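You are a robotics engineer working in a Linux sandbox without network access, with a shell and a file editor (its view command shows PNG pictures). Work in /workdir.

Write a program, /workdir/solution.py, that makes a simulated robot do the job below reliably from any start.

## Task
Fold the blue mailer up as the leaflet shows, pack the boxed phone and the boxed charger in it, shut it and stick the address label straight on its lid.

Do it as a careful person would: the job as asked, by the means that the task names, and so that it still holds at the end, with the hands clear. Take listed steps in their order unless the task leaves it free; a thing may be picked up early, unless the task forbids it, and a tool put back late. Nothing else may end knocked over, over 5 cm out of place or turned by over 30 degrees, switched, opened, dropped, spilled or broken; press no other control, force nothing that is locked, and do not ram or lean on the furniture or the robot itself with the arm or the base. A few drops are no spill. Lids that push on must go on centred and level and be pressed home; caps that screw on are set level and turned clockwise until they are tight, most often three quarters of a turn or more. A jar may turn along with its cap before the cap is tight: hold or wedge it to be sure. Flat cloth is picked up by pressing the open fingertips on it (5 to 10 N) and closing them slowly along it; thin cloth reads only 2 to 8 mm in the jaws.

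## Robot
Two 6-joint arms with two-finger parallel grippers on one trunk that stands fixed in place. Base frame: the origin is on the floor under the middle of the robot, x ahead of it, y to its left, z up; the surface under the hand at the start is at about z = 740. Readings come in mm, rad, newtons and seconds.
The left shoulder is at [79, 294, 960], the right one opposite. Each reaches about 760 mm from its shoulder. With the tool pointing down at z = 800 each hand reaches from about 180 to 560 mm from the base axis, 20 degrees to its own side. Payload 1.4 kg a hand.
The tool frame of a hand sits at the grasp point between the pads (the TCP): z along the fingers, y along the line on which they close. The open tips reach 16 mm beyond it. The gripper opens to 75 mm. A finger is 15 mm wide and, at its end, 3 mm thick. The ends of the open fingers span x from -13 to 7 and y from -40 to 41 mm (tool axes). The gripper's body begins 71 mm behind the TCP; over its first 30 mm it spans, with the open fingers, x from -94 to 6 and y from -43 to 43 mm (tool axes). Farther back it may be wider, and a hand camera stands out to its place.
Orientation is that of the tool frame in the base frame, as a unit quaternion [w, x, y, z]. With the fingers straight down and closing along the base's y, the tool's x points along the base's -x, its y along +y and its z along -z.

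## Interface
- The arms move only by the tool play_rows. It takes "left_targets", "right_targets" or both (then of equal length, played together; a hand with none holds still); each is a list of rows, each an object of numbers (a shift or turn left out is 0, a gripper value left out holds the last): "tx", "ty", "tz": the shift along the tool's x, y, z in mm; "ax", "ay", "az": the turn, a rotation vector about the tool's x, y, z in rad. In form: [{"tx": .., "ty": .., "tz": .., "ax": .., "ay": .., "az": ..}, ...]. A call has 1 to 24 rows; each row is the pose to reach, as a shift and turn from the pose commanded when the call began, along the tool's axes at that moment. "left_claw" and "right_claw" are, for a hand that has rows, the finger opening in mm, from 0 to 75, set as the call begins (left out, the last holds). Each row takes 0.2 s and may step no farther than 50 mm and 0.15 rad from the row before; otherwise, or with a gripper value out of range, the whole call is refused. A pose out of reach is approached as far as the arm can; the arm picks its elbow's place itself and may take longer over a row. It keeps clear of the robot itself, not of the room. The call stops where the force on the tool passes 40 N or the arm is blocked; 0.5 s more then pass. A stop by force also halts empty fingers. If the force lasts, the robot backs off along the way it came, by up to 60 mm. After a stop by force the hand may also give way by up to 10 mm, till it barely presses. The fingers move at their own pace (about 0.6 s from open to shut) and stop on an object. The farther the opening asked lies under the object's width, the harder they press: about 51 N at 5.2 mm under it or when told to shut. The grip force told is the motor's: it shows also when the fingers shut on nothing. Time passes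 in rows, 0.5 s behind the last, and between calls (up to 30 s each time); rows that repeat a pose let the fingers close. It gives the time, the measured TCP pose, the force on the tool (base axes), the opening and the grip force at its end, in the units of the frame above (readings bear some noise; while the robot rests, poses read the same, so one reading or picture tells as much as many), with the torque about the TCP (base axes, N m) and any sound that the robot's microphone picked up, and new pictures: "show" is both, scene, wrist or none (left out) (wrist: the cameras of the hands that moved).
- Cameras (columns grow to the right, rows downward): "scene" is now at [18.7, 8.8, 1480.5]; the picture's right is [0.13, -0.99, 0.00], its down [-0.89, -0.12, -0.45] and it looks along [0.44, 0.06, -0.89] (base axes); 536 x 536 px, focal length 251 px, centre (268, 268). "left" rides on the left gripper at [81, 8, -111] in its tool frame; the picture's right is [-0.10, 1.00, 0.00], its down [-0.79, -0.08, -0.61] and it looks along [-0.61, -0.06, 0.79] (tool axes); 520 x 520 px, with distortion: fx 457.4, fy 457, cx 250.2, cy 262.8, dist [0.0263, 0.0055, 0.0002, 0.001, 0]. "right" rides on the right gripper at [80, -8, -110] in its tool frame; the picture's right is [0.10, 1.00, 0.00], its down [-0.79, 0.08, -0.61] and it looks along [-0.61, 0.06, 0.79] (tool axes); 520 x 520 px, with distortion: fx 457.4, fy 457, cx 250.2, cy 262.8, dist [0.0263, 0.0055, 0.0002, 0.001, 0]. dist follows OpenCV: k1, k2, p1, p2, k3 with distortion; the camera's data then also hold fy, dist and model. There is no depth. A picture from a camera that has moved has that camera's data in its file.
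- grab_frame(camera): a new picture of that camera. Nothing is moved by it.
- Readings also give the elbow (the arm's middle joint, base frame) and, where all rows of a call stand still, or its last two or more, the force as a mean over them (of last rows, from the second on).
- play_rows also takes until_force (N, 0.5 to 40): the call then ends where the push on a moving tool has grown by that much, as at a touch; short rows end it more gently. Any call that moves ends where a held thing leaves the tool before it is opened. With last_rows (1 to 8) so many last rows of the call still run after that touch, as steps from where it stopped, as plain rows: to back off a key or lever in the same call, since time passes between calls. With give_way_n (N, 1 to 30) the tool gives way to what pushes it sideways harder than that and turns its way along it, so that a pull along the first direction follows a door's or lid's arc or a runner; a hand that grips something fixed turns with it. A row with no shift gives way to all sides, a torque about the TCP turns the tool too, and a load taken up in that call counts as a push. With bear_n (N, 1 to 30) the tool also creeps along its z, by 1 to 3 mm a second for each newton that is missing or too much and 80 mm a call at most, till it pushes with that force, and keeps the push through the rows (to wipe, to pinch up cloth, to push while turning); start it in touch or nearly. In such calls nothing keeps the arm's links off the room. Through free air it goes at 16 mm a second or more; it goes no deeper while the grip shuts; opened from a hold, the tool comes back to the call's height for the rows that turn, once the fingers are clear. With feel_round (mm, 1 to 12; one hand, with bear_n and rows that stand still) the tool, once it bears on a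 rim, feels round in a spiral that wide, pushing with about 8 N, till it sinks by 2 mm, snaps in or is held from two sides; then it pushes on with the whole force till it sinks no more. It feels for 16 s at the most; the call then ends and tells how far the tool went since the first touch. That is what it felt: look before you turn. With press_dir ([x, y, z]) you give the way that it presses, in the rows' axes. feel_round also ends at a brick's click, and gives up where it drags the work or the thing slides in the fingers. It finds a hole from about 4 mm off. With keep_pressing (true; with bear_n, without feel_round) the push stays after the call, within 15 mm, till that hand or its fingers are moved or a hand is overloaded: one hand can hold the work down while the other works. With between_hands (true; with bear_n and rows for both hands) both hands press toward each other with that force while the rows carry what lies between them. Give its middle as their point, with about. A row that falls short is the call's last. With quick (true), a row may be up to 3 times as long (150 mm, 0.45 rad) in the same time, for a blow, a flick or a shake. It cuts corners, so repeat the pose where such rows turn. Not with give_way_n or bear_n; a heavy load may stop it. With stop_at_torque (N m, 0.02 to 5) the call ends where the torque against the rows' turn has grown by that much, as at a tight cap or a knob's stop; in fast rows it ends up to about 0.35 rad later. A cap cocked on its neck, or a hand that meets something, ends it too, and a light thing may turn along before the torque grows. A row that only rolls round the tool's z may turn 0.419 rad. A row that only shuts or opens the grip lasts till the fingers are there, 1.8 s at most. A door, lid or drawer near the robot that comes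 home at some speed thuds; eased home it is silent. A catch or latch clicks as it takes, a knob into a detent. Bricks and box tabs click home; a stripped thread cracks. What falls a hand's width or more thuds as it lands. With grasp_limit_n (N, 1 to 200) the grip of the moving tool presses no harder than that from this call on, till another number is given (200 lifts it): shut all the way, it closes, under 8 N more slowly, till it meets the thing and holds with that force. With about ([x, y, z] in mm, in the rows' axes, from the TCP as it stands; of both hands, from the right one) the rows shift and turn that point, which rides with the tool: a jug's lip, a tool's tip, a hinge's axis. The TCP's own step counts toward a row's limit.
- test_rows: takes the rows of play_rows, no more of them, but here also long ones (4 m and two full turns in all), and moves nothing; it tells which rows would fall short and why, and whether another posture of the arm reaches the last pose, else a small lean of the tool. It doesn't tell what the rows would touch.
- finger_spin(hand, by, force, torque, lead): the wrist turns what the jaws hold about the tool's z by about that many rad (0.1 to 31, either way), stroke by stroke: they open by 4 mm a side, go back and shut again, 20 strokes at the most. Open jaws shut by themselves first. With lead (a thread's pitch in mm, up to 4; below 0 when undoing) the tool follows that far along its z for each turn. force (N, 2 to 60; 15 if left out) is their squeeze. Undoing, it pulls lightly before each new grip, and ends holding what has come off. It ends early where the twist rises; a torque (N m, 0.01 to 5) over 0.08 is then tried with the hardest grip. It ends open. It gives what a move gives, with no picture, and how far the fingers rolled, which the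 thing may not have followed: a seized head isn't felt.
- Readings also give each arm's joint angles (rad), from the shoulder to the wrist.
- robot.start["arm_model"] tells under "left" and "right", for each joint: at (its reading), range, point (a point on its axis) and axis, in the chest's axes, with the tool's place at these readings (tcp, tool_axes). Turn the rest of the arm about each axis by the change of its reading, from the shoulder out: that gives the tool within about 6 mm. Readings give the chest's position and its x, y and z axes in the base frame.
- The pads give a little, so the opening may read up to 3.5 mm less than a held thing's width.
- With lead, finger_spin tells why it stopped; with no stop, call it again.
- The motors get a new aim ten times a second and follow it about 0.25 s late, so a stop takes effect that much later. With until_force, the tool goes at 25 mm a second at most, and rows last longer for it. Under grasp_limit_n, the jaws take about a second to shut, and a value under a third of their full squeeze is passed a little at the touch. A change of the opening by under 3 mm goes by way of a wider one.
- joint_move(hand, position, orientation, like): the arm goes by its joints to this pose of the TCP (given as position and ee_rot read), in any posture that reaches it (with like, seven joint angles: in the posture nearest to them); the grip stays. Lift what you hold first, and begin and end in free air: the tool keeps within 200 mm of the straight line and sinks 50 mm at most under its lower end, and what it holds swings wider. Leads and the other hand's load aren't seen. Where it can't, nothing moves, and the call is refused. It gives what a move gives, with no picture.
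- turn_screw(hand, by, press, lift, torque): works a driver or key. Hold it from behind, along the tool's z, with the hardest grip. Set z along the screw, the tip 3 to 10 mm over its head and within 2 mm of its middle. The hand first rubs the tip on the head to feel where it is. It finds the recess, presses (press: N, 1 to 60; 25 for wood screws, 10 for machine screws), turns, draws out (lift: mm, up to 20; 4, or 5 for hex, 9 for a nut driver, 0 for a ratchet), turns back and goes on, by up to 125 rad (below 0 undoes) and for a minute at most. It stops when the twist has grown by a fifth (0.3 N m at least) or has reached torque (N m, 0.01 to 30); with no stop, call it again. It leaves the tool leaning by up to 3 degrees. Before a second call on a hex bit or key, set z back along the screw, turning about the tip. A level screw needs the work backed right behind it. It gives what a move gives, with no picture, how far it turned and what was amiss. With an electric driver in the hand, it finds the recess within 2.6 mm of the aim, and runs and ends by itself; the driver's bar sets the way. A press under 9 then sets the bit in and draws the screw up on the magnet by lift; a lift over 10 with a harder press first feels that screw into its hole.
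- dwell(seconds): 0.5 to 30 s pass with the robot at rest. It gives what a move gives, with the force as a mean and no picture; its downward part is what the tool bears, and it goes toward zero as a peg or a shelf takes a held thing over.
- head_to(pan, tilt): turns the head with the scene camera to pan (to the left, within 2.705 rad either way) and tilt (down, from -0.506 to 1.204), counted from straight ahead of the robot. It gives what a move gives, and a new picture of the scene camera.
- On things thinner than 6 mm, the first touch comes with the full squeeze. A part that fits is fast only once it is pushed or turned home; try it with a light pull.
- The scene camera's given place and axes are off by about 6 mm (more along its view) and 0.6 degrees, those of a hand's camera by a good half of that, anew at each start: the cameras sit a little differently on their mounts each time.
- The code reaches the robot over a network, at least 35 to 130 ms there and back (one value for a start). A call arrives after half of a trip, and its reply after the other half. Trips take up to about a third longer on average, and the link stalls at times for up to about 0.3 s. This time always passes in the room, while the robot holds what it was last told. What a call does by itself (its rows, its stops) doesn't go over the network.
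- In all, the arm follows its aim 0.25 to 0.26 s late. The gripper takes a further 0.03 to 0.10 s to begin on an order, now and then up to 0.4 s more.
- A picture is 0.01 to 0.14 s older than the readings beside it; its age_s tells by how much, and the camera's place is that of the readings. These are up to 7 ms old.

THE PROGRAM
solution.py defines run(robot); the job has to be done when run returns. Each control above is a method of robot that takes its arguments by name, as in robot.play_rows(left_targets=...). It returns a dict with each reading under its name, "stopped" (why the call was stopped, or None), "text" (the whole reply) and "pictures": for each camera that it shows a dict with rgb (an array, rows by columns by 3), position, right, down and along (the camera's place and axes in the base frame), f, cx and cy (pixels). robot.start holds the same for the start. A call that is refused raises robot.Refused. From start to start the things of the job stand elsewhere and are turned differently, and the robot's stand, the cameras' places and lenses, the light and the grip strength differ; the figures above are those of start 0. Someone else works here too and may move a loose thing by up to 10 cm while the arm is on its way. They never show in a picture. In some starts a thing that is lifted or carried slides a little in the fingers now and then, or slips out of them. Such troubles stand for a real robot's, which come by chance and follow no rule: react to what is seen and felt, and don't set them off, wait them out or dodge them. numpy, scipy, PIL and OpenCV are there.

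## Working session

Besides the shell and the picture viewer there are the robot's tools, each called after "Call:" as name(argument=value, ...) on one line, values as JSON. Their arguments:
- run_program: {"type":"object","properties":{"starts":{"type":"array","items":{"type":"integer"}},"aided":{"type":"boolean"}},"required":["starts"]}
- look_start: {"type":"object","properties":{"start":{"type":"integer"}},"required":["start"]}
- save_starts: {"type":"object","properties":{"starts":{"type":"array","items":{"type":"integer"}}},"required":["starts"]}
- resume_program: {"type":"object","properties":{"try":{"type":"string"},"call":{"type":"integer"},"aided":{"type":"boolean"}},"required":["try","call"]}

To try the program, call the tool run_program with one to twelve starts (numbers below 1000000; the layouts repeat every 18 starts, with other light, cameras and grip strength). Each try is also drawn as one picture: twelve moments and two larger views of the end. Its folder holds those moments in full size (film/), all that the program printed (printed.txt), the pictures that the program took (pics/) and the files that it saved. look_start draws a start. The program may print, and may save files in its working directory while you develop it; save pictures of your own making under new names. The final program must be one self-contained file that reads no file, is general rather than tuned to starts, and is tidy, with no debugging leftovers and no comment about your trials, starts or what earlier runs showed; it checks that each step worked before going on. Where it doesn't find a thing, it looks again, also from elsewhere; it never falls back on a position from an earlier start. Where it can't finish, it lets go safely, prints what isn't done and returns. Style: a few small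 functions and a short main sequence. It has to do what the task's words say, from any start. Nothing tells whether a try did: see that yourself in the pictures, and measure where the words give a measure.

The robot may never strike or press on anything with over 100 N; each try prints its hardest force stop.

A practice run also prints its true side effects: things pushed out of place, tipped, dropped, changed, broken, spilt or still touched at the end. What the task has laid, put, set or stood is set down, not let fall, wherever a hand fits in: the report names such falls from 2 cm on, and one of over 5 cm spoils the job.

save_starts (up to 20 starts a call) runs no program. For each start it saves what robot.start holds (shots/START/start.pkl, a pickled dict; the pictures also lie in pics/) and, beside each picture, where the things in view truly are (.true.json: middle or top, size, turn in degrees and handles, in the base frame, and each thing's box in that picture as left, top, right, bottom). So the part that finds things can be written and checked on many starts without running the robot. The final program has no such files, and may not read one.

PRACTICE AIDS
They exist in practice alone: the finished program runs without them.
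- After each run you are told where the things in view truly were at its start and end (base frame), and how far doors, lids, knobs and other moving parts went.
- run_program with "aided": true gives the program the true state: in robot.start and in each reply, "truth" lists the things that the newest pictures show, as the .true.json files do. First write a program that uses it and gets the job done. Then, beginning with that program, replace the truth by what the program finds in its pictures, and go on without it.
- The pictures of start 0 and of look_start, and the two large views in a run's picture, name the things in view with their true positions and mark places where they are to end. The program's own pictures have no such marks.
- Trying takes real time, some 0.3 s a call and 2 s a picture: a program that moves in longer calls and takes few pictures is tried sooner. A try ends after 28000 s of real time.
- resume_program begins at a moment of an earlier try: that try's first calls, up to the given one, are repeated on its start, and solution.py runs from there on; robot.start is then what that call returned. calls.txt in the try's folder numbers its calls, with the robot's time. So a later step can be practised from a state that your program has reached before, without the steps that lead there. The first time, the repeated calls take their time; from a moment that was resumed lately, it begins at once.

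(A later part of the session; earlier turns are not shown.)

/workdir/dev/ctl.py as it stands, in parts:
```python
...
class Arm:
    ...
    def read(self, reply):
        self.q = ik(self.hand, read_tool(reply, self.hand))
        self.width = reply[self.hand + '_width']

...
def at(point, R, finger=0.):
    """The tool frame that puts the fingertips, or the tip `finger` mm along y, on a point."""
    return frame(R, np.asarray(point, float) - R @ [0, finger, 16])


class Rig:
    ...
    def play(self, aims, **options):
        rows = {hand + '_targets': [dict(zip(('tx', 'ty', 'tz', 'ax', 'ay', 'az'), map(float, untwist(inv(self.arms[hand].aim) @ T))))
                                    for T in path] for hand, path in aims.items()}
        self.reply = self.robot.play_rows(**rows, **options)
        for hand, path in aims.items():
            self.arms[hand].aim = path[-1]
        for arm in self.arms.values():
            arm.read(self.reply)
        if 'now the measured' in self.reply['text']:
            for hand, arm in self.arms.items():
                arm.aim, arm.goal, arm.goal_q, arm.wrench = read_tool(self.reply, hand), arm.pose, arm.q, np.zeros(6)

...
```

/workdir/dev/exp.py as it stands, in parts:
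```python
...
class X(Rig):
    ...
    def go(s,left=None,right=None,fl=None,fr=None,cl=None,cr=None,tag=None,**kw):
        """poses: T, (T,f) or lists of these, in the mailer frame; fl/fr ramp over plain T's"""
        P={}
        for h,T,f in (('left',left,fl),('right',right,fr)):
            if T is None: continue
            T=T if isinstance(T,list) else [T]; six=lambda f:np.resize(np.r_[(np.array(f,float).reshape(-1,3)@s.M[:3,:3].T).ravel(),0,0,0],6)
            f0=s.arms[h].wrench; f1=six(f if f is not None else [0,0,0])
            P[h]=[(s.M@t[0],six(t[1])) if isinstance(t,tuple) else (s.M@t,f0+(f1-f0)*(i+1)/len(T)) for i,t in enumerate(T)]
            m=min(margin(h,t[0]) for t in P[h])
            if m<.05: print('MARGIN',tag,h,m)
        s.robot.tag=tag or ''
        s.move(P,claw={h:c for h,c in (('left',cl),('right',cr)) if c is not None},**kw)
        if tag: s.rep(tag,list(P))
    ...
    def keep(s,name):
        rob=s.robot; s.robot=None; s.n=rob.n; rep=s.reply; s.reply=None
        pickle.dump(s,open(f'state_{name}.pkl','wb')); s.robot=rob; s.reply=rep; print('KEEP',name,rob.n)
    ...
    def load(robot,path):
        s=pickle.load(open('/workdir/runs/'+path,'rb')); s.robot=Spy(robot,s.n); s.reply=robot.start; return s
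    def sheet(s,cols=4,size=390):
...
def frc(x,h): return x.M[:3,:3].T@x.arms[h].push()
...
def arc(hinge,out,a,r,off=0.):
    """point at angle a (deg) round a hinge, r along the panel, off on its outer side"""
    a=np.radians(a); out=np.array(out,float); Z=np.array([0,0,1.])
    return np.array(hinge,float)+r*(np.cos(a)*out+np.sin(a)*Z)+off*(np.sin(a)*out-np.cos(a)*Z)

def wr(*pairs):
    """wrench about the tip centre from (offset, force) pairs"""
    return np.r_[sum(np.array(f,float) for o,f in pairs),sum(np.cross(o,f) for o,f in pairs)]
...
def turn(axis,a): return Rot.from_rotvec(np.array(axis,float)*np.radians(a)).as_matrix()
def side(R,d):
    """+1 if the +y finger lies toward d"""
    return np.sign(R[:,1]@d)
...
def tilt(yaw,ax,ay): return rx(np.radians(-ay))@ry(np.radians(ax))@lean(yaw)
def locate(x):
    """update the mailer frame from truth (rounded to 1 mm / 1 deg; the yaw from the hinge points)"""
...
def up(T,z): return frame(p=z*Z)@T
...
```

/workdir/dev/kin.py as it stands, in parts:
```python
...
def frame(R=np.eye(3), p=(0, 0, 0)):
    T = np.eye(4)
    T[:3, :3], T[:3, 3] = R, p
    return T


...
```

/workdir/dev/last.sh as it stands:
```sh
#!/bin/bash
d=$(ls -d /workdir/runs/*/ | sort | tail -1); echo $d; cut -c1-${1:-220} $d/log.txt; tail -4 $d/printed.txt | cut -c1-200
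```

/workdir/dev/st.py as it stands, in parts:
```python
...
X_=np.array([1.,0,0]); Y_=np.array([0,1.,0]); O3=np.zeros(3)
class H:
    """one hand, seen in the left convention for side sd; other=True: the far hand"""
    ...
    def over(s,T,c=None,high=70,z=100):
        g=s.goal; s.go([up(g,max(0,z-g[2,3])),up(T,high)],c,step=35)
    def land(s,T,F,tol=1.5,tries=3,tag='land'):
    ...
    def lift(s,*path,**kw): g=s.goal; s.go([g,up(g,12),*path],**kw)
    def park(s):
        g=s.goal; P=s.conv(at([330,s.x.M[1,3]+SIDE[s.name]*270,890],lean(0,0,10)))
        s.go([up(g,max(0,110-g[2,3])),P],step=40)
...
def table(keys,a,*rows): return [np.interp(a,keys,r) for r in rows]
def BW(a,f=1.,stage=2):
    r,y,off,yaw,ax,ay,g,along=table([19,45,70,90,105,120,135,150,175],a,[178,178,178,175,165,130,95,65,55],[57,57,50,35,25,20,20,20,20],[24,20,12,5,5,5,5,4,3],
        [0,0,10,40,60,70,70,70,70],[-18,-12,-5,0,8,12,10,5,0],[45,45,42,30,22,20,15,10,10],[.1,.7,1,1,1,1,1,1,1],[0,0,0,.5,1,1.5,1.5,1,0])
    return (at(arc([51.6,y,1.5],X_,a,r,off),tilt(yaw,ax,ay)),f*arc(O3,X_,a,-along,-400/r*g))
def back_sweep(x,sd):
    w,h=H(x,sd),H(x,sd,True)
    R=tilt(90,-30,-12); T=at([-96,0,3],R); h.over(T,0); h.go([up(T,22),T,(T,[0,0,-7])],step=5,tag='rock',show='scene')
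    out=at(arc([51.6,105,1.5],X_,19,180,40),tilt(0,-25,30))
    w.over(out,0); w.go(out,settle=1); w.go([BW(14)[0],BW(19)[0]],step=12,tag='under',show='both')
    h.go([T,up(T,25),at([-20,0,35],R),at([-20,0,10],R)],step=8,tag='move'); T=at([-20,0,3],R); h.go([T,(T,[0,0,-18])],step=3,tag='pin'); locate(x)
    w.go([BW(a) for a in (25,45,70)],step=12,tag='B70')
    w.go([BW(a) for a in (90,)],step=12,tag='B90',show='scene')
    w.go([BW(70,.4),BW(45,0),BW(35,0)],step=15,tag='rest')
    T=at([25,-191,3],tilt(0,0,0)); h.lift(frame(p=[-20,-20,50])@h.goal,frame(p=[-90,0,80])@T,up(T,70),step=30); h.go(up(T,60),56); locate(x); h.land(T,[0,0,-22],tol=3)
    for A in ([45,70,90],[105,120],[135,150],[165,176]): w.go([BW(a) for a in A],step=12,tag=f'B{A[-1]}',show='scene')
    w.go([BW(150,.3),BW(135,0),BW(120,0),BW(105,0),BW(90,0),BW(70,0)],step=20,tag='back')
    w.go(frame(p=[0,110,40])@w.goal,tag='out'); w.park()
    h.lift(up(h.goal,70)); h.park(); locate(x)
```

Call:
resume_program(try="027_start0", call=11, aided=true)

```text
start 0: the program ran to its end; ended at 104 s after 32 calls; force stops 0; side effects: none; picture: runs/035_start0/film.png
truly, at the start (base frame, mm): blue mailer middle [376.0, 36.0, 741.0], turned -86.0 degrees; boxed phone middle [547.0, -158.0, 749.0], turned 46.0 degrees; blue mailer inside top [380.0, 37.0, 743.0], turned -86.0 degrees; boxed charger middle [366.0, -279.0, 750.0], turned 77.0 degrees; address label middle [414.0, 384.0, 815.0], turned -90.0 degrees; blue mailer left wall top middle [363.0, 196.0, 741.0], turned to -0.0 degrees (shut 90.0, open 0.0); blue mailer left outer wall middle [366.0, 161.0, 741.0], turned to -0.0 degrees (shut 90.0, open 0.0); blue mailer left inner wall middle [360.0, 229.0, 741.0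], turned to -0.0 degrees (shut 90.0, open 0.0); blue mailer left front ear middle [286.0, 142.0, 741.0], turned to -0.0 degrees (shut 90.0, open 0.0); blue mailer left back ear middle [448.0, 155.0, 741.0], turned to 0.0 degrees (shut 90.0, open 0.0); blue mailer front wall middle [293.0, 30.0, 741.0], turned to 0.0 degrees (shut 90.0, open 0.0); blue mailer right front ear middle [303.0, -82.0, 741.0], turned to -0.0 degrees (shut 90.0, open 0.0); blue mailer back wall middle [459.0, 43.0, 741.0], turned to -0.0 degrees (shut 90.0, open 0.0); blue mailer left lid wing middle [531.0, 154.0, 741.0], turned to 0.0 degrees (shut 90.0, open 0.0); label feeder middle [457.0, 384.0, 777.0], turned -90.0 degrees; blue mailer right inner wall middle [391.0, -157.0, 741.0], turned to -0.0 degrees (shut 90.0, open 0.0)
truly, at the end (base frame, mm): blue mailer middle [346.0, 0.0, 745.0], turned -83.0 degrees; boxed phone middle [548.0, -158.0, 749.0], turned 46.0 degrees; blue mailer inside top [350.0, 0.0, 747.0], turned -83.0 degrees; boxed charger middle [366.0, -279.0, 750.0], turned 77.0 degrees; address label middle [414.0, 384.0, 815.0], turned -90.0 degrees; blue mailer left inner wall middle [321.0, 192.0, 744.0], turned to 0.0 degrees (shut 90.0, open 0.0); blue mailer right inner wall middle [371.0, -192.0, 746.0], turned to 0.4 degrees (shut 90.0, open 0.0); blue mailer left wall top middle [325.0, 158.0, 744.0], turned to 0.1 degrees (shut 90.0, open 0.0); blue mailer right wall top middle [367.0, -159.0, 745.0], turned to 1.2 degrees (shut 90.0, open 0.0); label feeder middle [457.0, 384.0, 777.0], turned -90.0 degrees; blue mailer right outer wall middle [362.0, -124.0, 746.0], turned to -1.9 degrees (shut 90.0, open 0.0); blue mailer left outer wall middle [330.0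, 124.0, 744.0], turned to 0.8 degrees (shut 90.0, open 0.0); blue mailer right front ear middle [280.0, -122.0, 749.0], turned to 0.0 degrees (shut 90.0, open 0.0); blue mailer left back ear middle [412.0, 122.0, 749.0], turned to 0.8 degrees (shut 90.0, open 0.0); blue mailer left front ear middle [251.0, 101.0, 746.0], turned to 0.1 degrees (shut 90.0, open 0.0); blue mailer right back ear middle [441.0, -101.0, 752.0], turned to -0.0 degrees (shut 90.0, open 0.0)
truly, parts that move: blue mailer left wall top turns from 90 (shut) to 0 (open) degrees: -0 at the start, -0 to 0.1 on the way, 0.1 at the end; blue mailer left outer wall turns from 90 (shut) to 0 (open) degrees: -0 at the start, -0 to 0.9 on the way, 0.8 at the end; blue mailer left inner wall turns from 90 (shut) to 0 (open) degrees: -0 at the start, -0 to -0 on the way, 0 at the end; blue mailer left front ear turns from 90 (shut) to 0 (open) degrees: -0 at the start, -0 to 0.1 on the way, 0.1 at the end; blue mailer left back ear turns from 90 (shut) to 0 (open) degrees: 0 at the start, 0 to 0.8 on the way, 0.8 at the end; blue mailer front wall turns from 90 (shut) to 0 (open) degrees: 0 at the start, 0 to 13.8 on the way, 11.9 at the end; blue mailer right front ear turns from 90 (shut) to 0 (open) degrees: -0 at the start, -0 to -0 on the way, 0 at the end; blue mailer back wall turns from 90 (shut) to 0 (open) degrees: -0 at the start, -0.3 to 6.3 on the way, 1.6 at the end
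```

```bash
cd /workdir; dev/last.sh
```

```text
/workdir/runs/035_start0/
    located 13 [374.  36.] 5.0 M[374, 36, 742] 5 t0 
 15 rock       r [-100.5   -0.6    4.7] e[-4.5 -0.6  1.7] f[  2.2   0.4 -10. ] w0 r12 | M[373, 36, 750] 4 t9 F=9 r.fing~front:1
 19 under      l [228.5  62.4  31.4] e[ 0.8  5.4 -5.4] f[-0.5 -0.7  0.8] w0 r9 | M[374, 35, 752] 4 t12 F=12 r.fing~front:0
 20 move       r [-23.3  -1.3   9.1] e[-3.3 -1.3 -0.9] f[ 1.4  0.3 -1.8] w0 r7 | M[369, 26, 745] 2 t4 F=12 B=2 lo=1 
 21 pin        r [-24.7  -2.3   2.1] e[-4.7 -2.3 -0.9] f[  1.2   0.2 -19.6] w0 r22 | M[370, 27, 741] 2 t0 F=12 B=6 Lid=1 lo=1 
    located 22 [370.4  27.4] 1.6 M[370, 27, 741] 2 t0 F=12 B=6 Lid=1 lo=1
 23 B70        l [109.8  46.4 164.4] e[-13.9  -3.6  -0.3] f[-0.2  0.4  0.1] w0 r2 | M[370, 27, 741] 2 t0 F=12 B=6 Lid=1 lo=1 
 24 B90        l [ 40.1  36.4 172.2] e[-16.5   1.4  -4.3] f[-0.2  0.  -0.4] w0 r3 | M[370, 27, 741] 2 t0 F=12 B=6 Lid=1 lo=1 
 25 rest       l [208.9  57.1  86.9] e[-0.9  0.1  0.9] f[ 0.9 -0.5 -0.7] w0 r8 | M[370, 27, 741] 2 t0 F=12 B=6 Lid=1 lo=1 
    located 29 [346.8  -0.2] 7.0 M[346, 0, 745] 7 t3 Lid=1 rw=3
 33 land       r [  25.2 -191.7    2.5] e[ 0.2 -0.7 -0.5] f[ -0.1   0.1 -20. ] w56 r19 | M[347, 0, 744] 7 t1 Lid=1 ro=-5 rt=2 ri=1 rw=7 
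 34 B90        l [ 40.7  35.6 173.4] e[-15.9   0.6  -3.1] f[-0.1  0.3 -0.4] w0 r8 | M[347, 0, 744] 7 t1 F=12 B=5 Lid=1 lo=1 ro=-5 rt=3 ri=1 rw=7 
 35 B120       l [-24.9  29.3 104.3] e[-15.9   9.3 -12.3] f[-0.1  0.2 -0.6] w0 r2 | M[347, 0, 744] 7 t1 F=12 B=5 lo=1 ro=-5 rt=3 ri=1 rw=7 
 36 B150       l [-27.7  42.9  16.6] e[-25.   22.9 -20.9] f[-0.1 -0.1 -0.8] w0 r2 | M[347, 0, 744] 7 t1 F=12 B=5 lo=1 ro=-5 rt=3 ri=1 rw=7 
 37 B176       l [-26.5  44.7   4.2] e[-23.4  24.7  -4.1] f[  0.9  -5.7 -17.1] w0 r16 | M[347, 0, 741] 7 t0 F=12 B=6 lo=1 rw=10 
 38 back       l [123.3  52.4 161.9] e[-0.4  2.4 -2.7] f[-0.2  0.1  0.3] w0 r7 | M[347, 0, 743] 7 t1 F=12 B=6 Lid=2 lo=1 ro=-3 rt=2 rw=8 
 39 out        l [123.4 163.2 202.7] e[-0.3  3.2 -2. ] f[ 0.3 -0.7 -0.2] w0 r4 | M[347, 0, 743] 7 t1 F=12 B=6 Lid=2 ro=-3 rt=2 rw=8 
    located 43 [346.   -0.3] 7.0 M[346, 0, 745] 7 t3 lbe=1 lo=1 ro=-2 rt=1
KEEP back 43
```

View /workdir/v/s0.png

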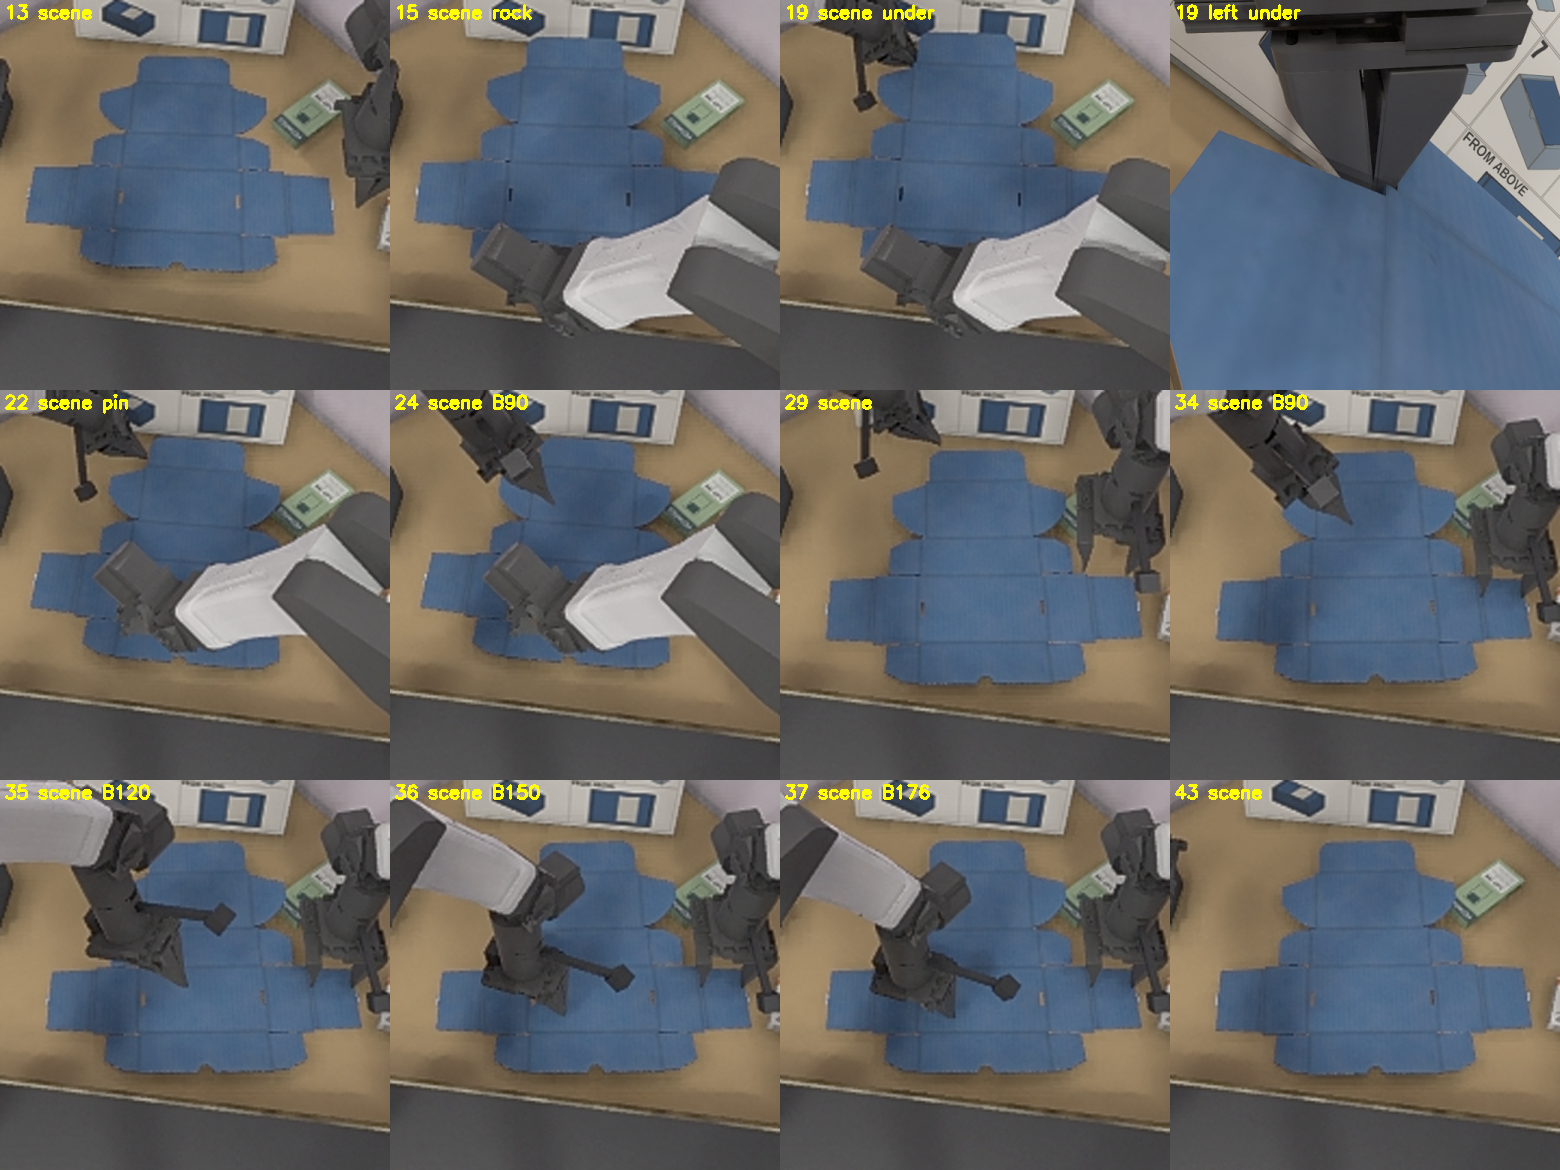

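```bash
cd /workdir; python3 - <<'E'
s=open('dev/exp.py').read()
s=s.replace("(s.M@t,f0+(f1-f0)*(i+1)/len(T))","(s.M@t,f1)")
open('dev/exp.py','w').write(s)
s=open('dev/st.py').read()
a=s.index("    R=tilt(90,-30,-12); T=at([-96"); b=s.index("    w.go([BW(a) for a in (25,45,70)]")
s=s[:a]+"""    R=lambda a:tilt(90,0,-15)@rx(0) if a==0 else ry(np.radians(a))@tilt(90,0,-15); g=side(R(0),X_)*37.5; j=37*X_
    T=at([-99,0,3],R(-14),-g); h.over(T,75); h.go(up(T,25),settle=1); h.go([T,(T,wr((-j,[0,0,-7])))],step=5,tag='rock')
    out=at(arc([51.6,105,1.5],X_,12,180,28),tilt(0,-25,30))
    w.over(out,0); w.go(out,settle=1); w.go(BW(12,0),step=12,tag='under',show='both')
    T=at([-25,0,3],R(6),g); h.go([(at([-99,0,3],R(-4),-g),wr((-j,[0,0,-7]),(j,[0,0,-2]))),(T,wr((j,[0,0,-18])))],step=3,tag='pin'); locate(x)
"""+s[b:]
s=s.replace("table([19,45,70,90,105,120,135,150,175],a,[178,178,178,175,165,130,95,65,55],[57,57,50,35,25,20,20,20,20],[24,20,12,5,5,5,5,4,3]","table([12,45,70,90,105,120,135,150,175],a,[178,178,178,175,165,130,95,65,55],[54,52,48,35,25,20,20,20,20],[20,22,14,8,6,5,5,4,3]")
s=s.replace("f*arc(O3,X_,a,-along,-400/r*g))","f*(arc(O3,X_,a,-along,-400/r*g)-Y_*np.interp(a,[12,30,70,90],[.3,.8,.7,0])))")
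open('dev/st.py','w').write(s)
E
```

```text
(no output)
```

Call:
resume_program(try="027_start0", call=11, aided=true)

```text
start 0: the program ran to its end; ended at 100 s after 33 calls; force stops 0; side effects: none; picture: runs/036_start0/film.png
truly, at the start (base frame, mm): blue mailer middle [376.0, 36.0, 741.0], turned -86.0 degrees; boxed phone middle [547.0, -158.0, 749.0], turned 46.0 degrees; blue mailer inside top [380.0, 37.0, 743.0], turned -86.0 degrees; boxed charger middle [366.0, -279.0, 750.0], turned 77.0 degrees; address label middle [414.0, 384.0, 815.0], turned -90.0 degrees; blue mailer left wall top middle [363.0, 196.0, 741.0], turned to -0.0 degrees (shut 90.0, open 0.0); blue mailer left outer wall middle [366.0, 161.0, 741.0], turned to -0.0 degrees (shut 90.0, open 0.0); blue mailer left inner wall middle [360.0, 229.0, 741.0], turned to -0.0 degrees (shut 90.0, open 0.0); blue mailer left front ear middle [286.0, 142.0, 741.0], turned to -0.0 degrees (shut 90.0, open 0.0); blue mailer left back ear middle [448.0, 155.0, 741.0], turned to 0.0 degrees (shut 90.0, open 0.0); blue mailer front wall middle [293.0, 30.0, 741.0], turned to 0.0 degrees (shut 90.0, open 0.0); blue mailer right front ear middle [303.0, -82.0, 741.0], turned to -0.0 degrees (shut 90.0, open 0.0); blue mailer back wall middle [459.0, 43.0, 741.0], turned to -0.0 degrees (shut 90.0, open 0.0); blue mailer left lid wing middle [531.0, 154.0, 741.0], turned to 0.0 degrees (shut 90.0, open 0.0); label feeder middle [457.0, 384.0, 777.0], turned -90.0 degrees; blue mailer right inner wall middle [391.0, -157.0, 741.0], turned to -0.0 degrees (shut 90.0, open 0.0)
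truly, at the end (base frame, mm): blue mailer middle [379.0, 30.0, 742.0], turned -91.0 degrees; boxed phone middle [547.0, -158.0, 749.0], turned 46.0 degrees; blue mailer inside top [383.0, 30.0, 743.0], turned -91.0 degrees; boxed charger middle [366.0, -279.0, 750.0], turned 77.0 degrees; address label middle [414.0, 384.0, 815.0], turned -90.0 degrees; blue mailer right inner wall middle [377.0, -164.0, 742.0], turned to -0.0 degrees (shut 90.0, open 0.0); blue mailer left inner wall middle [382.0, 224.0, 742.0], turned to -0.0 degrees (shut 90.0, open 0.0); blue mailer left lid wing middle [421.0, 134.0, 850.0], turned to 0.0 degrees (shut 90.0, open 0.0); blue mailer right lid wing middle [422.0, -75.0, 852.0], turned to -11.6 degrees (shut 90.0, open 0.0); blue mailer right wall top middle [377.0, -130.0, 742.0], turned to 0.1 degrees (shut 90.0, open 0.0); blue mailer left wall top middle [382.0, 190.0, 742.0], turned to -0.0 degrees (shut 90.0, open 0.0); label feeder middle [457.0, 384.0, 777.0], turned -90.0 degrees; blue mailer left outer wall middle [381.0, 155.0, 742.0], turned to 0.1 degrees (shut 90.0, open 0.0); blue mailer left front ear middle [300.0, 144.0, 746.0], turned to 0.0 degrees (shut 90.0, open 0.0); blue mailer right outer wall middle [378.0, -95.0, 742.0], turned to -0.0 degrees (shut 90.0, open 0.0); blue mailer right front ear middle [297.0, -81.0, 746.0], turned to 1.4 degrees (shut 90.0, open 0.0)
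truly, parts that move: blue mailer left wall top turns from 90 (shut) to 0 (open) degrees: -0 at the start, -0 to -0 on the way, -0 at the end; blue mailer left outer wall turns from 90 (shut) to 0 (open) degrees: -0 at the start, -0 to 0.8 on the way, 0.1 at the end; blue mailer left inner wall turns from 90 (shut) to 0 (open) degrees: -0 at the start, -0 to -0 on the way, -0 at the end; blue mailer left front ear turns from 90 (shut) to 0 (open) degrees: -0 at the start, -0 to -0 on the way, 0 at the end; blue mailer left back ear turns from 90 (shut) to 0 (open) degrees: 0 at the start, 0 to 0 on the way, 0 at the end; blue mailer front wall turns from 90 (shut) to 0 (open) degrees: 0 at the start, 0 to 13.8 on the way, 7.9 at the end; blue mailer right front ear turns from 90 (shut) to 0 (open) degrees: -0 at the start, -0 to 1.4 on the way, 1.4 at the end; blue mailer back wall turns from 90 (shut) to 0 (open) degrees: -0 at the start, -0.2 to 144.4 on the way, 83.7 at the end
```

```bash
cd /workdir; dev/last.sh
```

```text
/workdir/runs/036_start0/
    located 13 [374.  36.] 5.0 M[374, 36, 742] 5 t0 
 17 rock       r [-64.6  -0.4  14.2] e[-1.9 -0.4  2.1] f[ 2.   0.3 -8.8] w75 r15 | M[373, 36, 750] 5 t9 F=9 
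 21 under      l [231.5  59.   16.9] e[ 1.6  5.  -2. ] f[-0.7 -0.7  0.8] w0 r7 | M[374, 35, 750] 4 t9 F=9 
 22 pin        r [-62.1  -1.7   7. ] e[ 0.2 -1.7  0.1] f[ -3.3   0.8 -15.7] w75 r20 | M[375, 34, 741] 4 t0 F=7 B=10 Lid=6 lo=1 ro=1 l.fing~lid:3 l.fing~tuck:0
    located 23 [374.6  34.4] 3.5 M[375, 34, 741] 4 t0 F=7 B=10 Lid=6 lo=1 ro=1
 24 B70        l [118.5  57.7 151.6] e[ -7.1   9.7 -12.3] f[-0.6 -3.5  0.7] w0 r8 | M[380, 30, 741] -1 t0 F=7 B=69 Lid=8 
 25 B90        l [ 59.8  41.4 170.8] e[ 0.2  6.4 -5.7] f[-2.5 -1.8 -1.4] w0 r9 | M[380, 30, 741] -1 t0 F=7 B=89 Lid=8 Tk=2 
 26 rest       l [209.   54.   86.1] e[-0.7  1.4 -0. ] f[ 0.6 -0.5 -0.5] w0 r6 | M[380, 30, 741] -1 t0 F=7 B=41 Lid=1 Tk=1 l.fing~tuck:0
    located 30 [379.8  30.1] -1.0 M[380, 30, 741] -1 t0 Lid=1 Tk=1
 34 land       r [  26.9 -191.4    2.3] e[ 1.9 -0.4 -0.7] f[ -0.2   0.  -20. ] w56 r20 | M[380, 30, 742] -1 t0 Lid=1 Tk=1 
 35 B90        l [ 50.5  37.6 171.4] e[-9.1  2.6 -5.1] f[-1.2 -0.5 -0.4] w0 r11 | M[379, 29, 762] -1 t9 B=90 Lid=6 Tk=1 rfe=1 rbe=-3 ro=3 rt=5 rw=-12 l.fing~tuck:3 r.fing~inner-:2
 36 B120       l [-20.8  25.6 107.4] e[-11.7   5.6  -9.2] f[-0.8 -0.1 -1.2] w0 r3 | M[379, 30, 742] -1 t0 F=11 B=123 Lid=6 Tk=1 rfe=1 rbe=-1 rw=-12 
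 37 B150       l [-33.2  25.2  36.3] e[-30.5   5.2  -1.2] f[ 0.8 -0.8 -8.8] w0 r10 | M[379, 30, 741] -1 t0 F=7 B=140 Lid=54 Tk=-1 rbe=-6 rw=-12 
 38 B176       l [-35.2  25.2  28.3] e[-32.2   5.2  20. ] f[  3.3  -5.8 -21.1] w0 r24 | M[379, 30, 741] -1 t0 B=144 Lid=54 Tk=-14 rbe=-15 rw=-12 
 39 back       l [126.3  49.5 162.8] e[ 0.7  1.5 -1.2] f[-0.  -0.   0.4] w0 r2 | M[380, 30, 742] -1 t0 F=8 B=84 Lid=28 Tk=-1 rfe=1 rbe=-7 rw=-12 
 40 out        l [125.  159.5 203.2] e[-0.6  1.5 -0.8] f[-0.4  0.3  1.1] w0 r10 | M[380, 30, 742] -1 t0 F=8 B=84 Lid=28 Tk=-1 rfe=1 rbe=-7 rw=-12 
    located 44 [379.3  30. ] -1.0 M[379, 30, 742] -1 t0 rfe=1 rw=-12
KEEP back 44
```

View /workdir/v/s0.png

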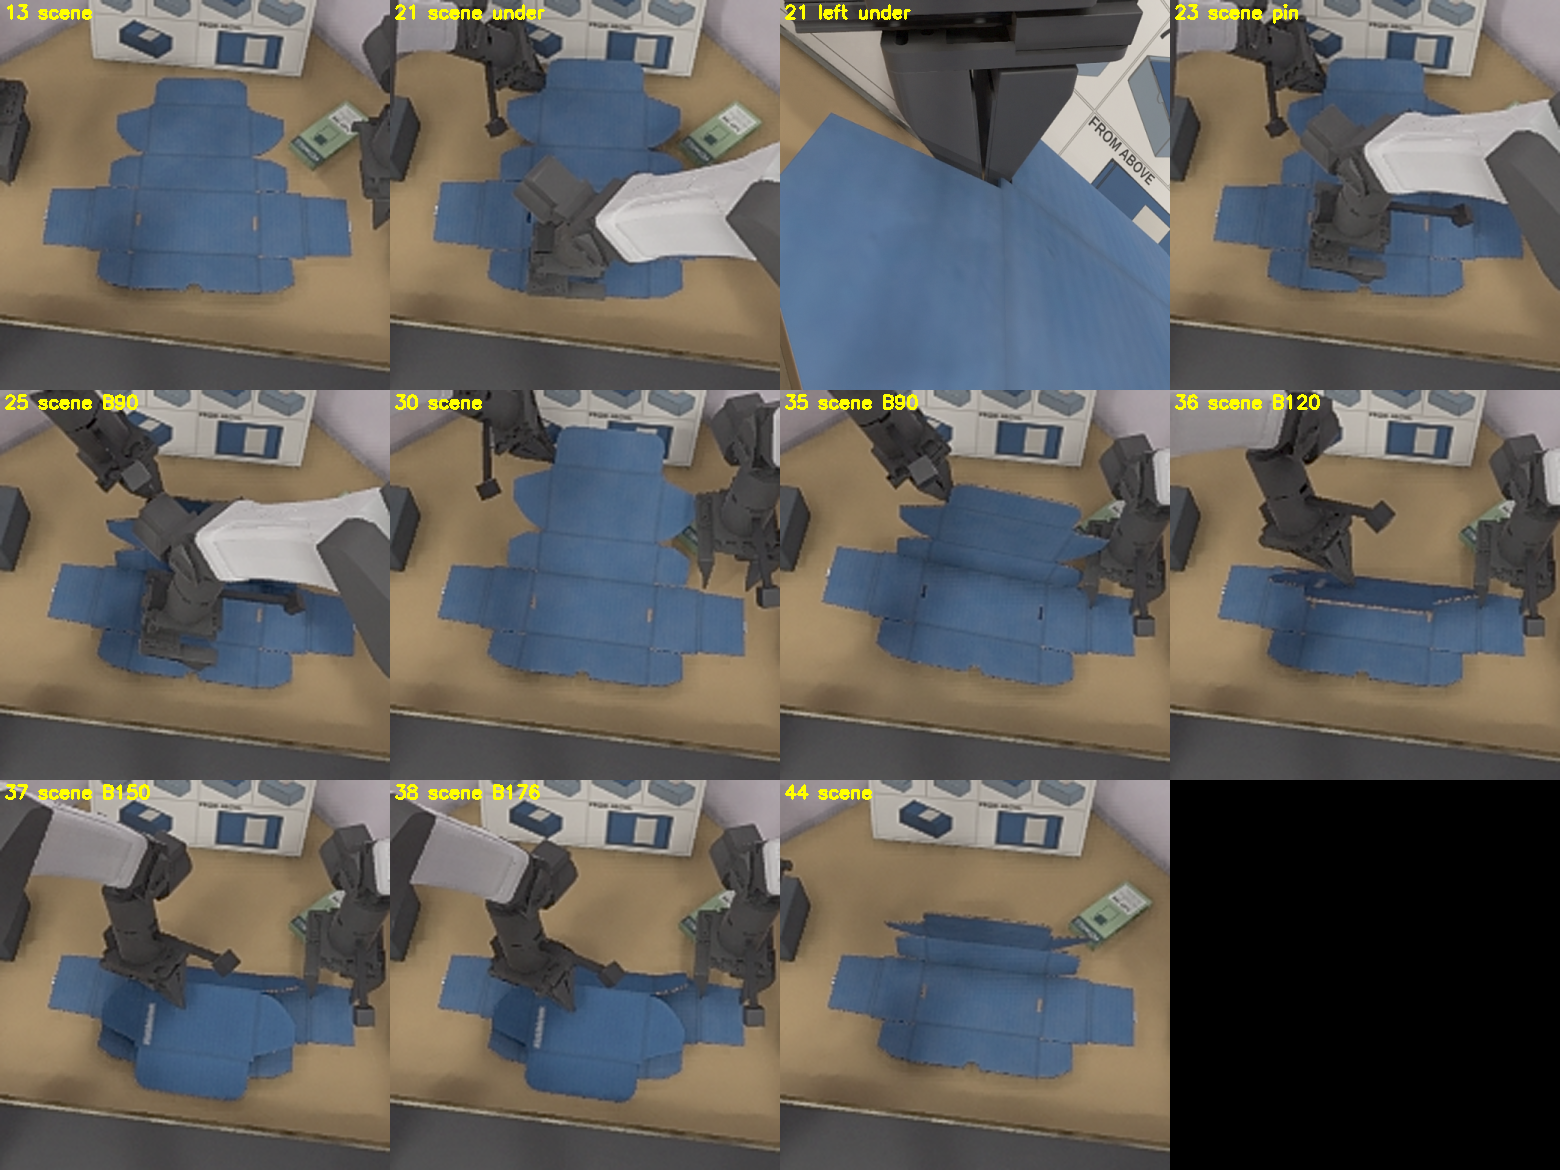

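```bash
cd /workdir; cat > solution.py <<'E'
import sys; sys.path.insert(0,'/workdir/dev')
from st import *
def run(robot):
    x=X.load(robot,'027_start0/state_front.pkl'); w=H(x,1); h=H(x,1,True)
    w.park(); locate(x)
    T=at([38,-25,3],tilt(60,0,-30)); h.over(T,0); h.land(T,[0,0,-20],tol=4); locate(x)
    def FW(a,F):
        r,off,ax=table([14,40,70,100,130,175],a,[66,58,50,48,48,50],[6,7,6,5,4,3],[-22,-25,-25,-20,-10,0])
        return (at(arc([-51.6,40,1.5],-X_,a,r,off),tilt(-70,ax,20)),F)
    T=FW(14,O3)[0]; w.over(frame(p=[-8,0,0])@T,0); w.go(frame(p=[-8,0,0])@T,settle=1); w.go((T,[5,0,0]),step=4,tag='in')
    w.go([FW(14,[7,0,1]),FW(30,[7,0,4])],step=4,tag='F30'); last=30
    for a in (45,60,75,90,105,120,132,140,148,156,164,172,176,176):
        F=turn(Y_,a-last)@frc(x,'left'); F*=min(1,20/np.linalg.norm(F)); last=a
        if a==176: F=F+[0,0,-3]
        w.go(FW(a,F),step=5,tag=f'F{a}',show='both' if a in (90,148,172) else 'none')
    w.go([FW(150,O3),FW(120,O3),FW(90,O3),FW(60,O3)],step=12,tag='back'); w.park(); h.lift(); h.park(); locate(x); x.keep('F')
    x.sheet()
E
```

```text
(no output)
```

Call:
resume_program(try="027_start0", call=11, aided=true)

```text
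start 0: the program ran to its end; ended at 87 s after 32 calls; force stops 0; side effects: none; picture: runs/037_start0/film.png
truly, at the start (base frame, mm): blue mailer middle [376.0, 36.0, 741.0], turned -86.0 degrees; boxed phone middle [547.0, -158.0, 749.0], turned 46.0 degrees; blue mailer inside top [380.0, 37.0, 743.0], turned -86.0 degrees; boxed charger middle [366.0, -279.0, 750.0], turned 77.0 degrees; address label middle [414.0, 384.0, 815.0], turned -90.0 degrees; blue mailer left wall top middle [363.0, 196.0, 741.0], turned to -0.0 degrees (shut 90.0, open 0.0); blue mailer left outer wall middle [366.0, 161.0, 741.0], turned to -0.0 degrees (shut 90.0, open 0.0); blue mailer left inner wall middle [360.0, 229.0, 741.0], turned to -0.0 degrees (shut 90.0, open 0.0); blue mailer left front ear middle [286.0, 142.0, 741.0], turned to -0.0 degrees (shut 90.0, open 0.0); blue mailer left back ear middle [448.0, 155.0, 741.0], turned to 0.0 degrees (shut 90.0, open 0.0); blue mailer front wall middle [293.0, 30.0, 741.0], turned to 0.0 degrees (shut 90.0, open 0.0); blue mailer right front ear middle [303.0, -82.0, 741.0], turned to -0.0 degrees (shut 90.0, open 0.0); blue mailer back wall middle [459.0, 43.0, 741.0], turned to -0.0 degrees (shut 90.0, open 0.0); blue mailer left lid wing middle [531.0, 154.0, 741.0], turned to 0.0 degrees (shut 90.0, open 0.0); label feeder middle [457.0, 384.0, 777.0], turned -90.0 degrees; blue mailer right inner wall middle [391.0, -157.0, 741.0], turned to -0.0 degrees (shut 90.0, open 0.0)
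truly, at the end (base frame, mm): blue mailer middle [374.0, 37.0, 742.0], turned -85.0 degrees; boxed phone middle [547.0, -158.0, 749.0], turned 46.0 degrees; blue mailer inside top [378.0, 37.0, 743.0], turned -85.0 degrees; boxed charger middle [366.0, -279.0, 750.0], turned 77.0 degrees; address label middle [414.0, 384.0, 815.0], turned -90.0 degrees; blue mailer right inner wall middle [389.0, -157.0, 742.0], turned to -0.0 degrees (shut 90.0, open 0.0); blue mailer right wall top middle [387.0, -123.0, 742.0], turned to -0.0 degrees (shut 90.0, open 0.0); blue mailer right front ear middle [302.0, -82.0, 749.0], turned to 0.0 degrees (shut 90.0, open 0.0); blue mailer right outer wall middle [384.0, -88.0, 742.0], turned to 0.0 degrees (shut 90.0, open 0.0); blue mailer left inner wall middle [359.0, 230.0, 742.0], turned to -0.0 degrees (shut 90.0, open 0.0); label feeder middle [457.0, 384.0, 777.0], turned -90.0 degrees; blue mailer left wall top middle [361.0, 196.0, 742.0], turned to -0.0 degrees (shut 90.0, open 0.0); blue mailer right back ear middle [464.0, -69.0, 742.0], turned to 0.0 degrees (shut 90.0, open 0.0); blue mailer left outer wall middle [364.0, 161.0, 742.0], turned to 0.1 degrees (shut 90.0, open 0.0); blue mailer left front ear middle [285.0, 142.0, 749.0], turned to 0.0 degrees (shut 90.0, open 0.0); blue mailer left back ear middle [446.0, 155.0, 742.0], turned to 0.0 degrees (shut 90.0, open 0.0)
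truly, parts that move: blue mailer left wall top turns from 90 (shut) to 0 (open) degrees: -0 at the start, -0 to -0 on the way, -0 at the end; blue mailer left outer wall turns from 90 (shut) to 0 (open) degrees: -0 at the start, -0 to 0.1 on the way, 0.1 at the end; blue mailer left inner wall turns from 90 (shut) to 0 (open) degrees: -0 at the start, -0 to -0 on the way, -0 at the end; blue mailer left front ear turns from 90 (shut) to 0 (open) degrees: -0 at the start, -0 to -0 on the way, 0 at the end; blue mailer left back ear turns from 90 (shut) to 0 (open) degrees: 0 at the start, 0 to 0 on the way, 0 at the end; blue mailer front wall turns from 90 (shut) to 0 (open) degrees: 0 at the start, 0 to 13.8 on the way, 13.8 at the end; blue mailer right front ear turns from 90 (shut) to 0 (open) degrees: -0 at the start, -0 to -0 on the way, 0 at the end; blue mailer back wall turns from 90 (shut) to 0 (open) degrees: -0 at the start, -0.1 to -0 on the way, 0 at the end
```

```bash
cd /workdir; dev/last.sh
```

```text
/workdir/runs/037_start0/
    located 13 [374.  36.] 5.0 M[374, 36, 742] 5 t0 
 18 land       r [ 36.4 -27.9   3.2] e[-1.6 -2.9  0.2] f[ -0.1   0.4 -19.3] w0 r20 | M[374, 37, 741] 5 t0 F=14 
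    located 19 [374.  37.] 4.3 M[374, 37, 741] 5 t0 F=14
   ! 21 ["left hand out of reach, approached as far as the arm can: row 2 (row 2: the arm would meet the robot's body; short by 25.0 mm and 0.017 rad)"]
   ! 22 ["left hand out of reach, approached as far as the arm can: row 1 (row 1: the arm would meet the robot's body; short by 43.0 mm and 0.017 rad)"]
 23 in         l [-93.7  16.8 107.4] e[ 23.4 -23.2  95.7] f[ 49.7 -34.9 -84.6] w0 r3 | M[374, 37, 741] 5 t0 F=14 
 24 F30        l [-64.2   1.3 143.9] e[ 43.6 -38.7 117.6] f[ 51.1 -32.9 -60.3] w0 r3 | M[374, 37, 741] 5 t0 F=14 
 25 F45        l [-84.   -1.9 132.9] e[ 12.5 -41.9  96.2] f[ 50.3 -43.3 -86. ] w0 r3 | M[374, 37, 741] 5 t0 F=14 
 26 F60        l [-93.1   7.5 125. ] e[ -9.7 -32.5  81.1] f[ 42.7 -41.7 -93.5] w0 r5 | M[374, 37, 741] 5 t0 F=14 
 27 F75        l [-93.6  19.4 111.6] e[-23.5 -20.6  63.6] f[ 34.  -34.2 -93.2] w0 r3 | M[374, 37, 741] 5 t0 F=14 
 28 F90        l [-90.4  33.1 106.9] e[-33.4  -6.9  56.7] f[ 25.8 -28.  -89.8] w0 r3 | M[374, 37, 741] 5 t0 F=14 
 29 F105       l [-86.   40.6 101.4] e[-42.2   0.6  52.3] f[ 17.7 -23.1 -83.4] w0 r3 | M[374, 37, 741] 5 t0 F=14 
 30 F120       l [-79.2  44.4  96.2] e[-47.9   4.4  50.9] f[  9.4 -19.1 -73.7] w0 r6 | M[374, 37, 741] 5 t0 F=14 
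 31 F132       l [-71.6  43.6  90.5] e[-49.2   3.6  50.6] f[  5.5 -16.9 -64.2] w0 r8 | M[374, 37, 741] 5 t0 F=14 
 32 F140       l [-59.4  40.1  87.9] e[-42.5   0.1  52.4] f[  5.5 -16.8 -61. ] w0 r6 | M[374, 37, 741] 5 t0 F=14 
 33 F148       l [-51.7  36.7  84.3] e[-39.6  -3.3  53.8] f[  5.  -16.5 -56.9] w0 r4 | M[374, 37, 741] 5 t0 F=14 
 34 F156       l [-45.   33.9  78.4] e[-37.   -6.1  53.8] f[  4.2 -16.  -52.6] w0 r5 | M[374, 37, 741] 5 t0 F=14 
 35 F164       l [-37.6  29.9  72.9] e[-32.7 -10.1  54.6] f[  3.6 -15.8 -49.5] w0 r7 | M[374, 37, 741] 5 t0 F=14 body~body:12
 36 F172       l [-32.7  27.4  66.3] e[-30.  -12.6  54.8] f[  3.  -15.3 -45.9] w0 r5 | M[374, 37, 741] 5 t0 F=14 body~body:4
 37 F176       l [-28.9  28.   59.8] e[-27.  -12.   51.8] f[  3.7 -14.8 -46.3] w0 r8 | M[374, 37, 741] 5 t0 F=14 body~body:1
 38 F176       l [-17.9  25.8  59. ] e[-15.9 -14.2  51. ] f[  5.6 -15.  -47. ] w0 r4 | M[374, 37, 741] 5 t0 F=14 fing~body:1
 39 back       l [-83.   22.7 133.4] e[  0.4 -17.3  89.4] f[ 45.2 -32.5 -83.3] w0 r3 | M[374, 37, 741] 5 t0 F=14 
    located 43 [374.  37.] 5.0 M[374, 37, 742] 5 t0 
KEEP F 43
```

```bash
cd /workdir; python3 - <<'E'
s=open('dev/ctl.py').read()
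s=s.replace("""        if 'now the measured' in self.reply['text']:""","""        if 'out of reach' in self.reply['text']:
            raise RuntimeError('out of reach')
        if 'now the measured' in self.reply['text']:""")
open('dev/ctl.py','w').write(s)
s=open('dev/st.py').read()
a=s.index("    T=at([25,-191,3]")
s=s[:a]+"""    T=at([0,-205,3],tilt(90,0,-30)); h.lift(frame(p=[-20,-20,50])@h.goal,frame(p=[-90,0,80])@T,up(T,70),step=30); locate(x); h.go(up(T,60),70); h.land(T,wr((12*X_,[0,0,-22])),tol=3); x.keep('stage2')
def back_sweep2(x,sd):
    w,h=H(x,sd),H(x,sd,True)
    for A in ([45,70,90],[105,115]): w.go([BW(a) for a in A],step=12,tag=f'B{A[-1]}',show='scene')
    last=115
    for a in (125,133,141,149,157,165,173,176,176):
        F=turn(Y_,last-a)@frc(x,'left'); F*=min(1,20/np.linalg.norm(F)); last=a
        if a==176: F=F+[0,0,-3]
        w.go((BW(a)[0],F),step=7,tag=f'B{a}',show='both' if a in (133,149,176) else 'none')
    w.go([BW(150,0),BW(135,0),BW(120,0),BW(105,0),BW(90,0),BW(70,0)],step=20,tag='back')
    w.go(frame(p=[0,110,40])@w.goal,tag='out'); w.park()
    h.lift(up(h.goal,70)); h.park(); locate(x)
"""
s=s.replace("[178,178,178,175,165,130,95,65,55]","[178,178,178,175,150,90,55,50,50]").replace("[-18,-12,-5,0,8,12,10,5,0]","[-18,-12,-5,0,12,18,12,5,0]")
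s=s.replace("w.go([BW(a) for a in (90,)],step=12,tag='B90',show='scene')","w.go([BW(a) for a in (90,98)],step=12,tag='B98',show='scene')").replace("w.go([BW(70,.4),BW(45,0),BW(35,0)]","w.go([BW(90,.7),BW(70,.3),BW(40,0)]")
open('dev/st.py','w').write(s)
E
cat > solution.py <<'E'
import sys; sys.path.insert(0,'/workdir/dev')
from st import *
def run(robot):
    x=X.load(robot,'027_start0/state_front.pkl'); w=H(x,1)
    w.park(); locate(x)
    back_sweep(x,1); back_sweep2(x,1); x.keep('back')
    x.sheet()
E
```

```text
(no output)
```

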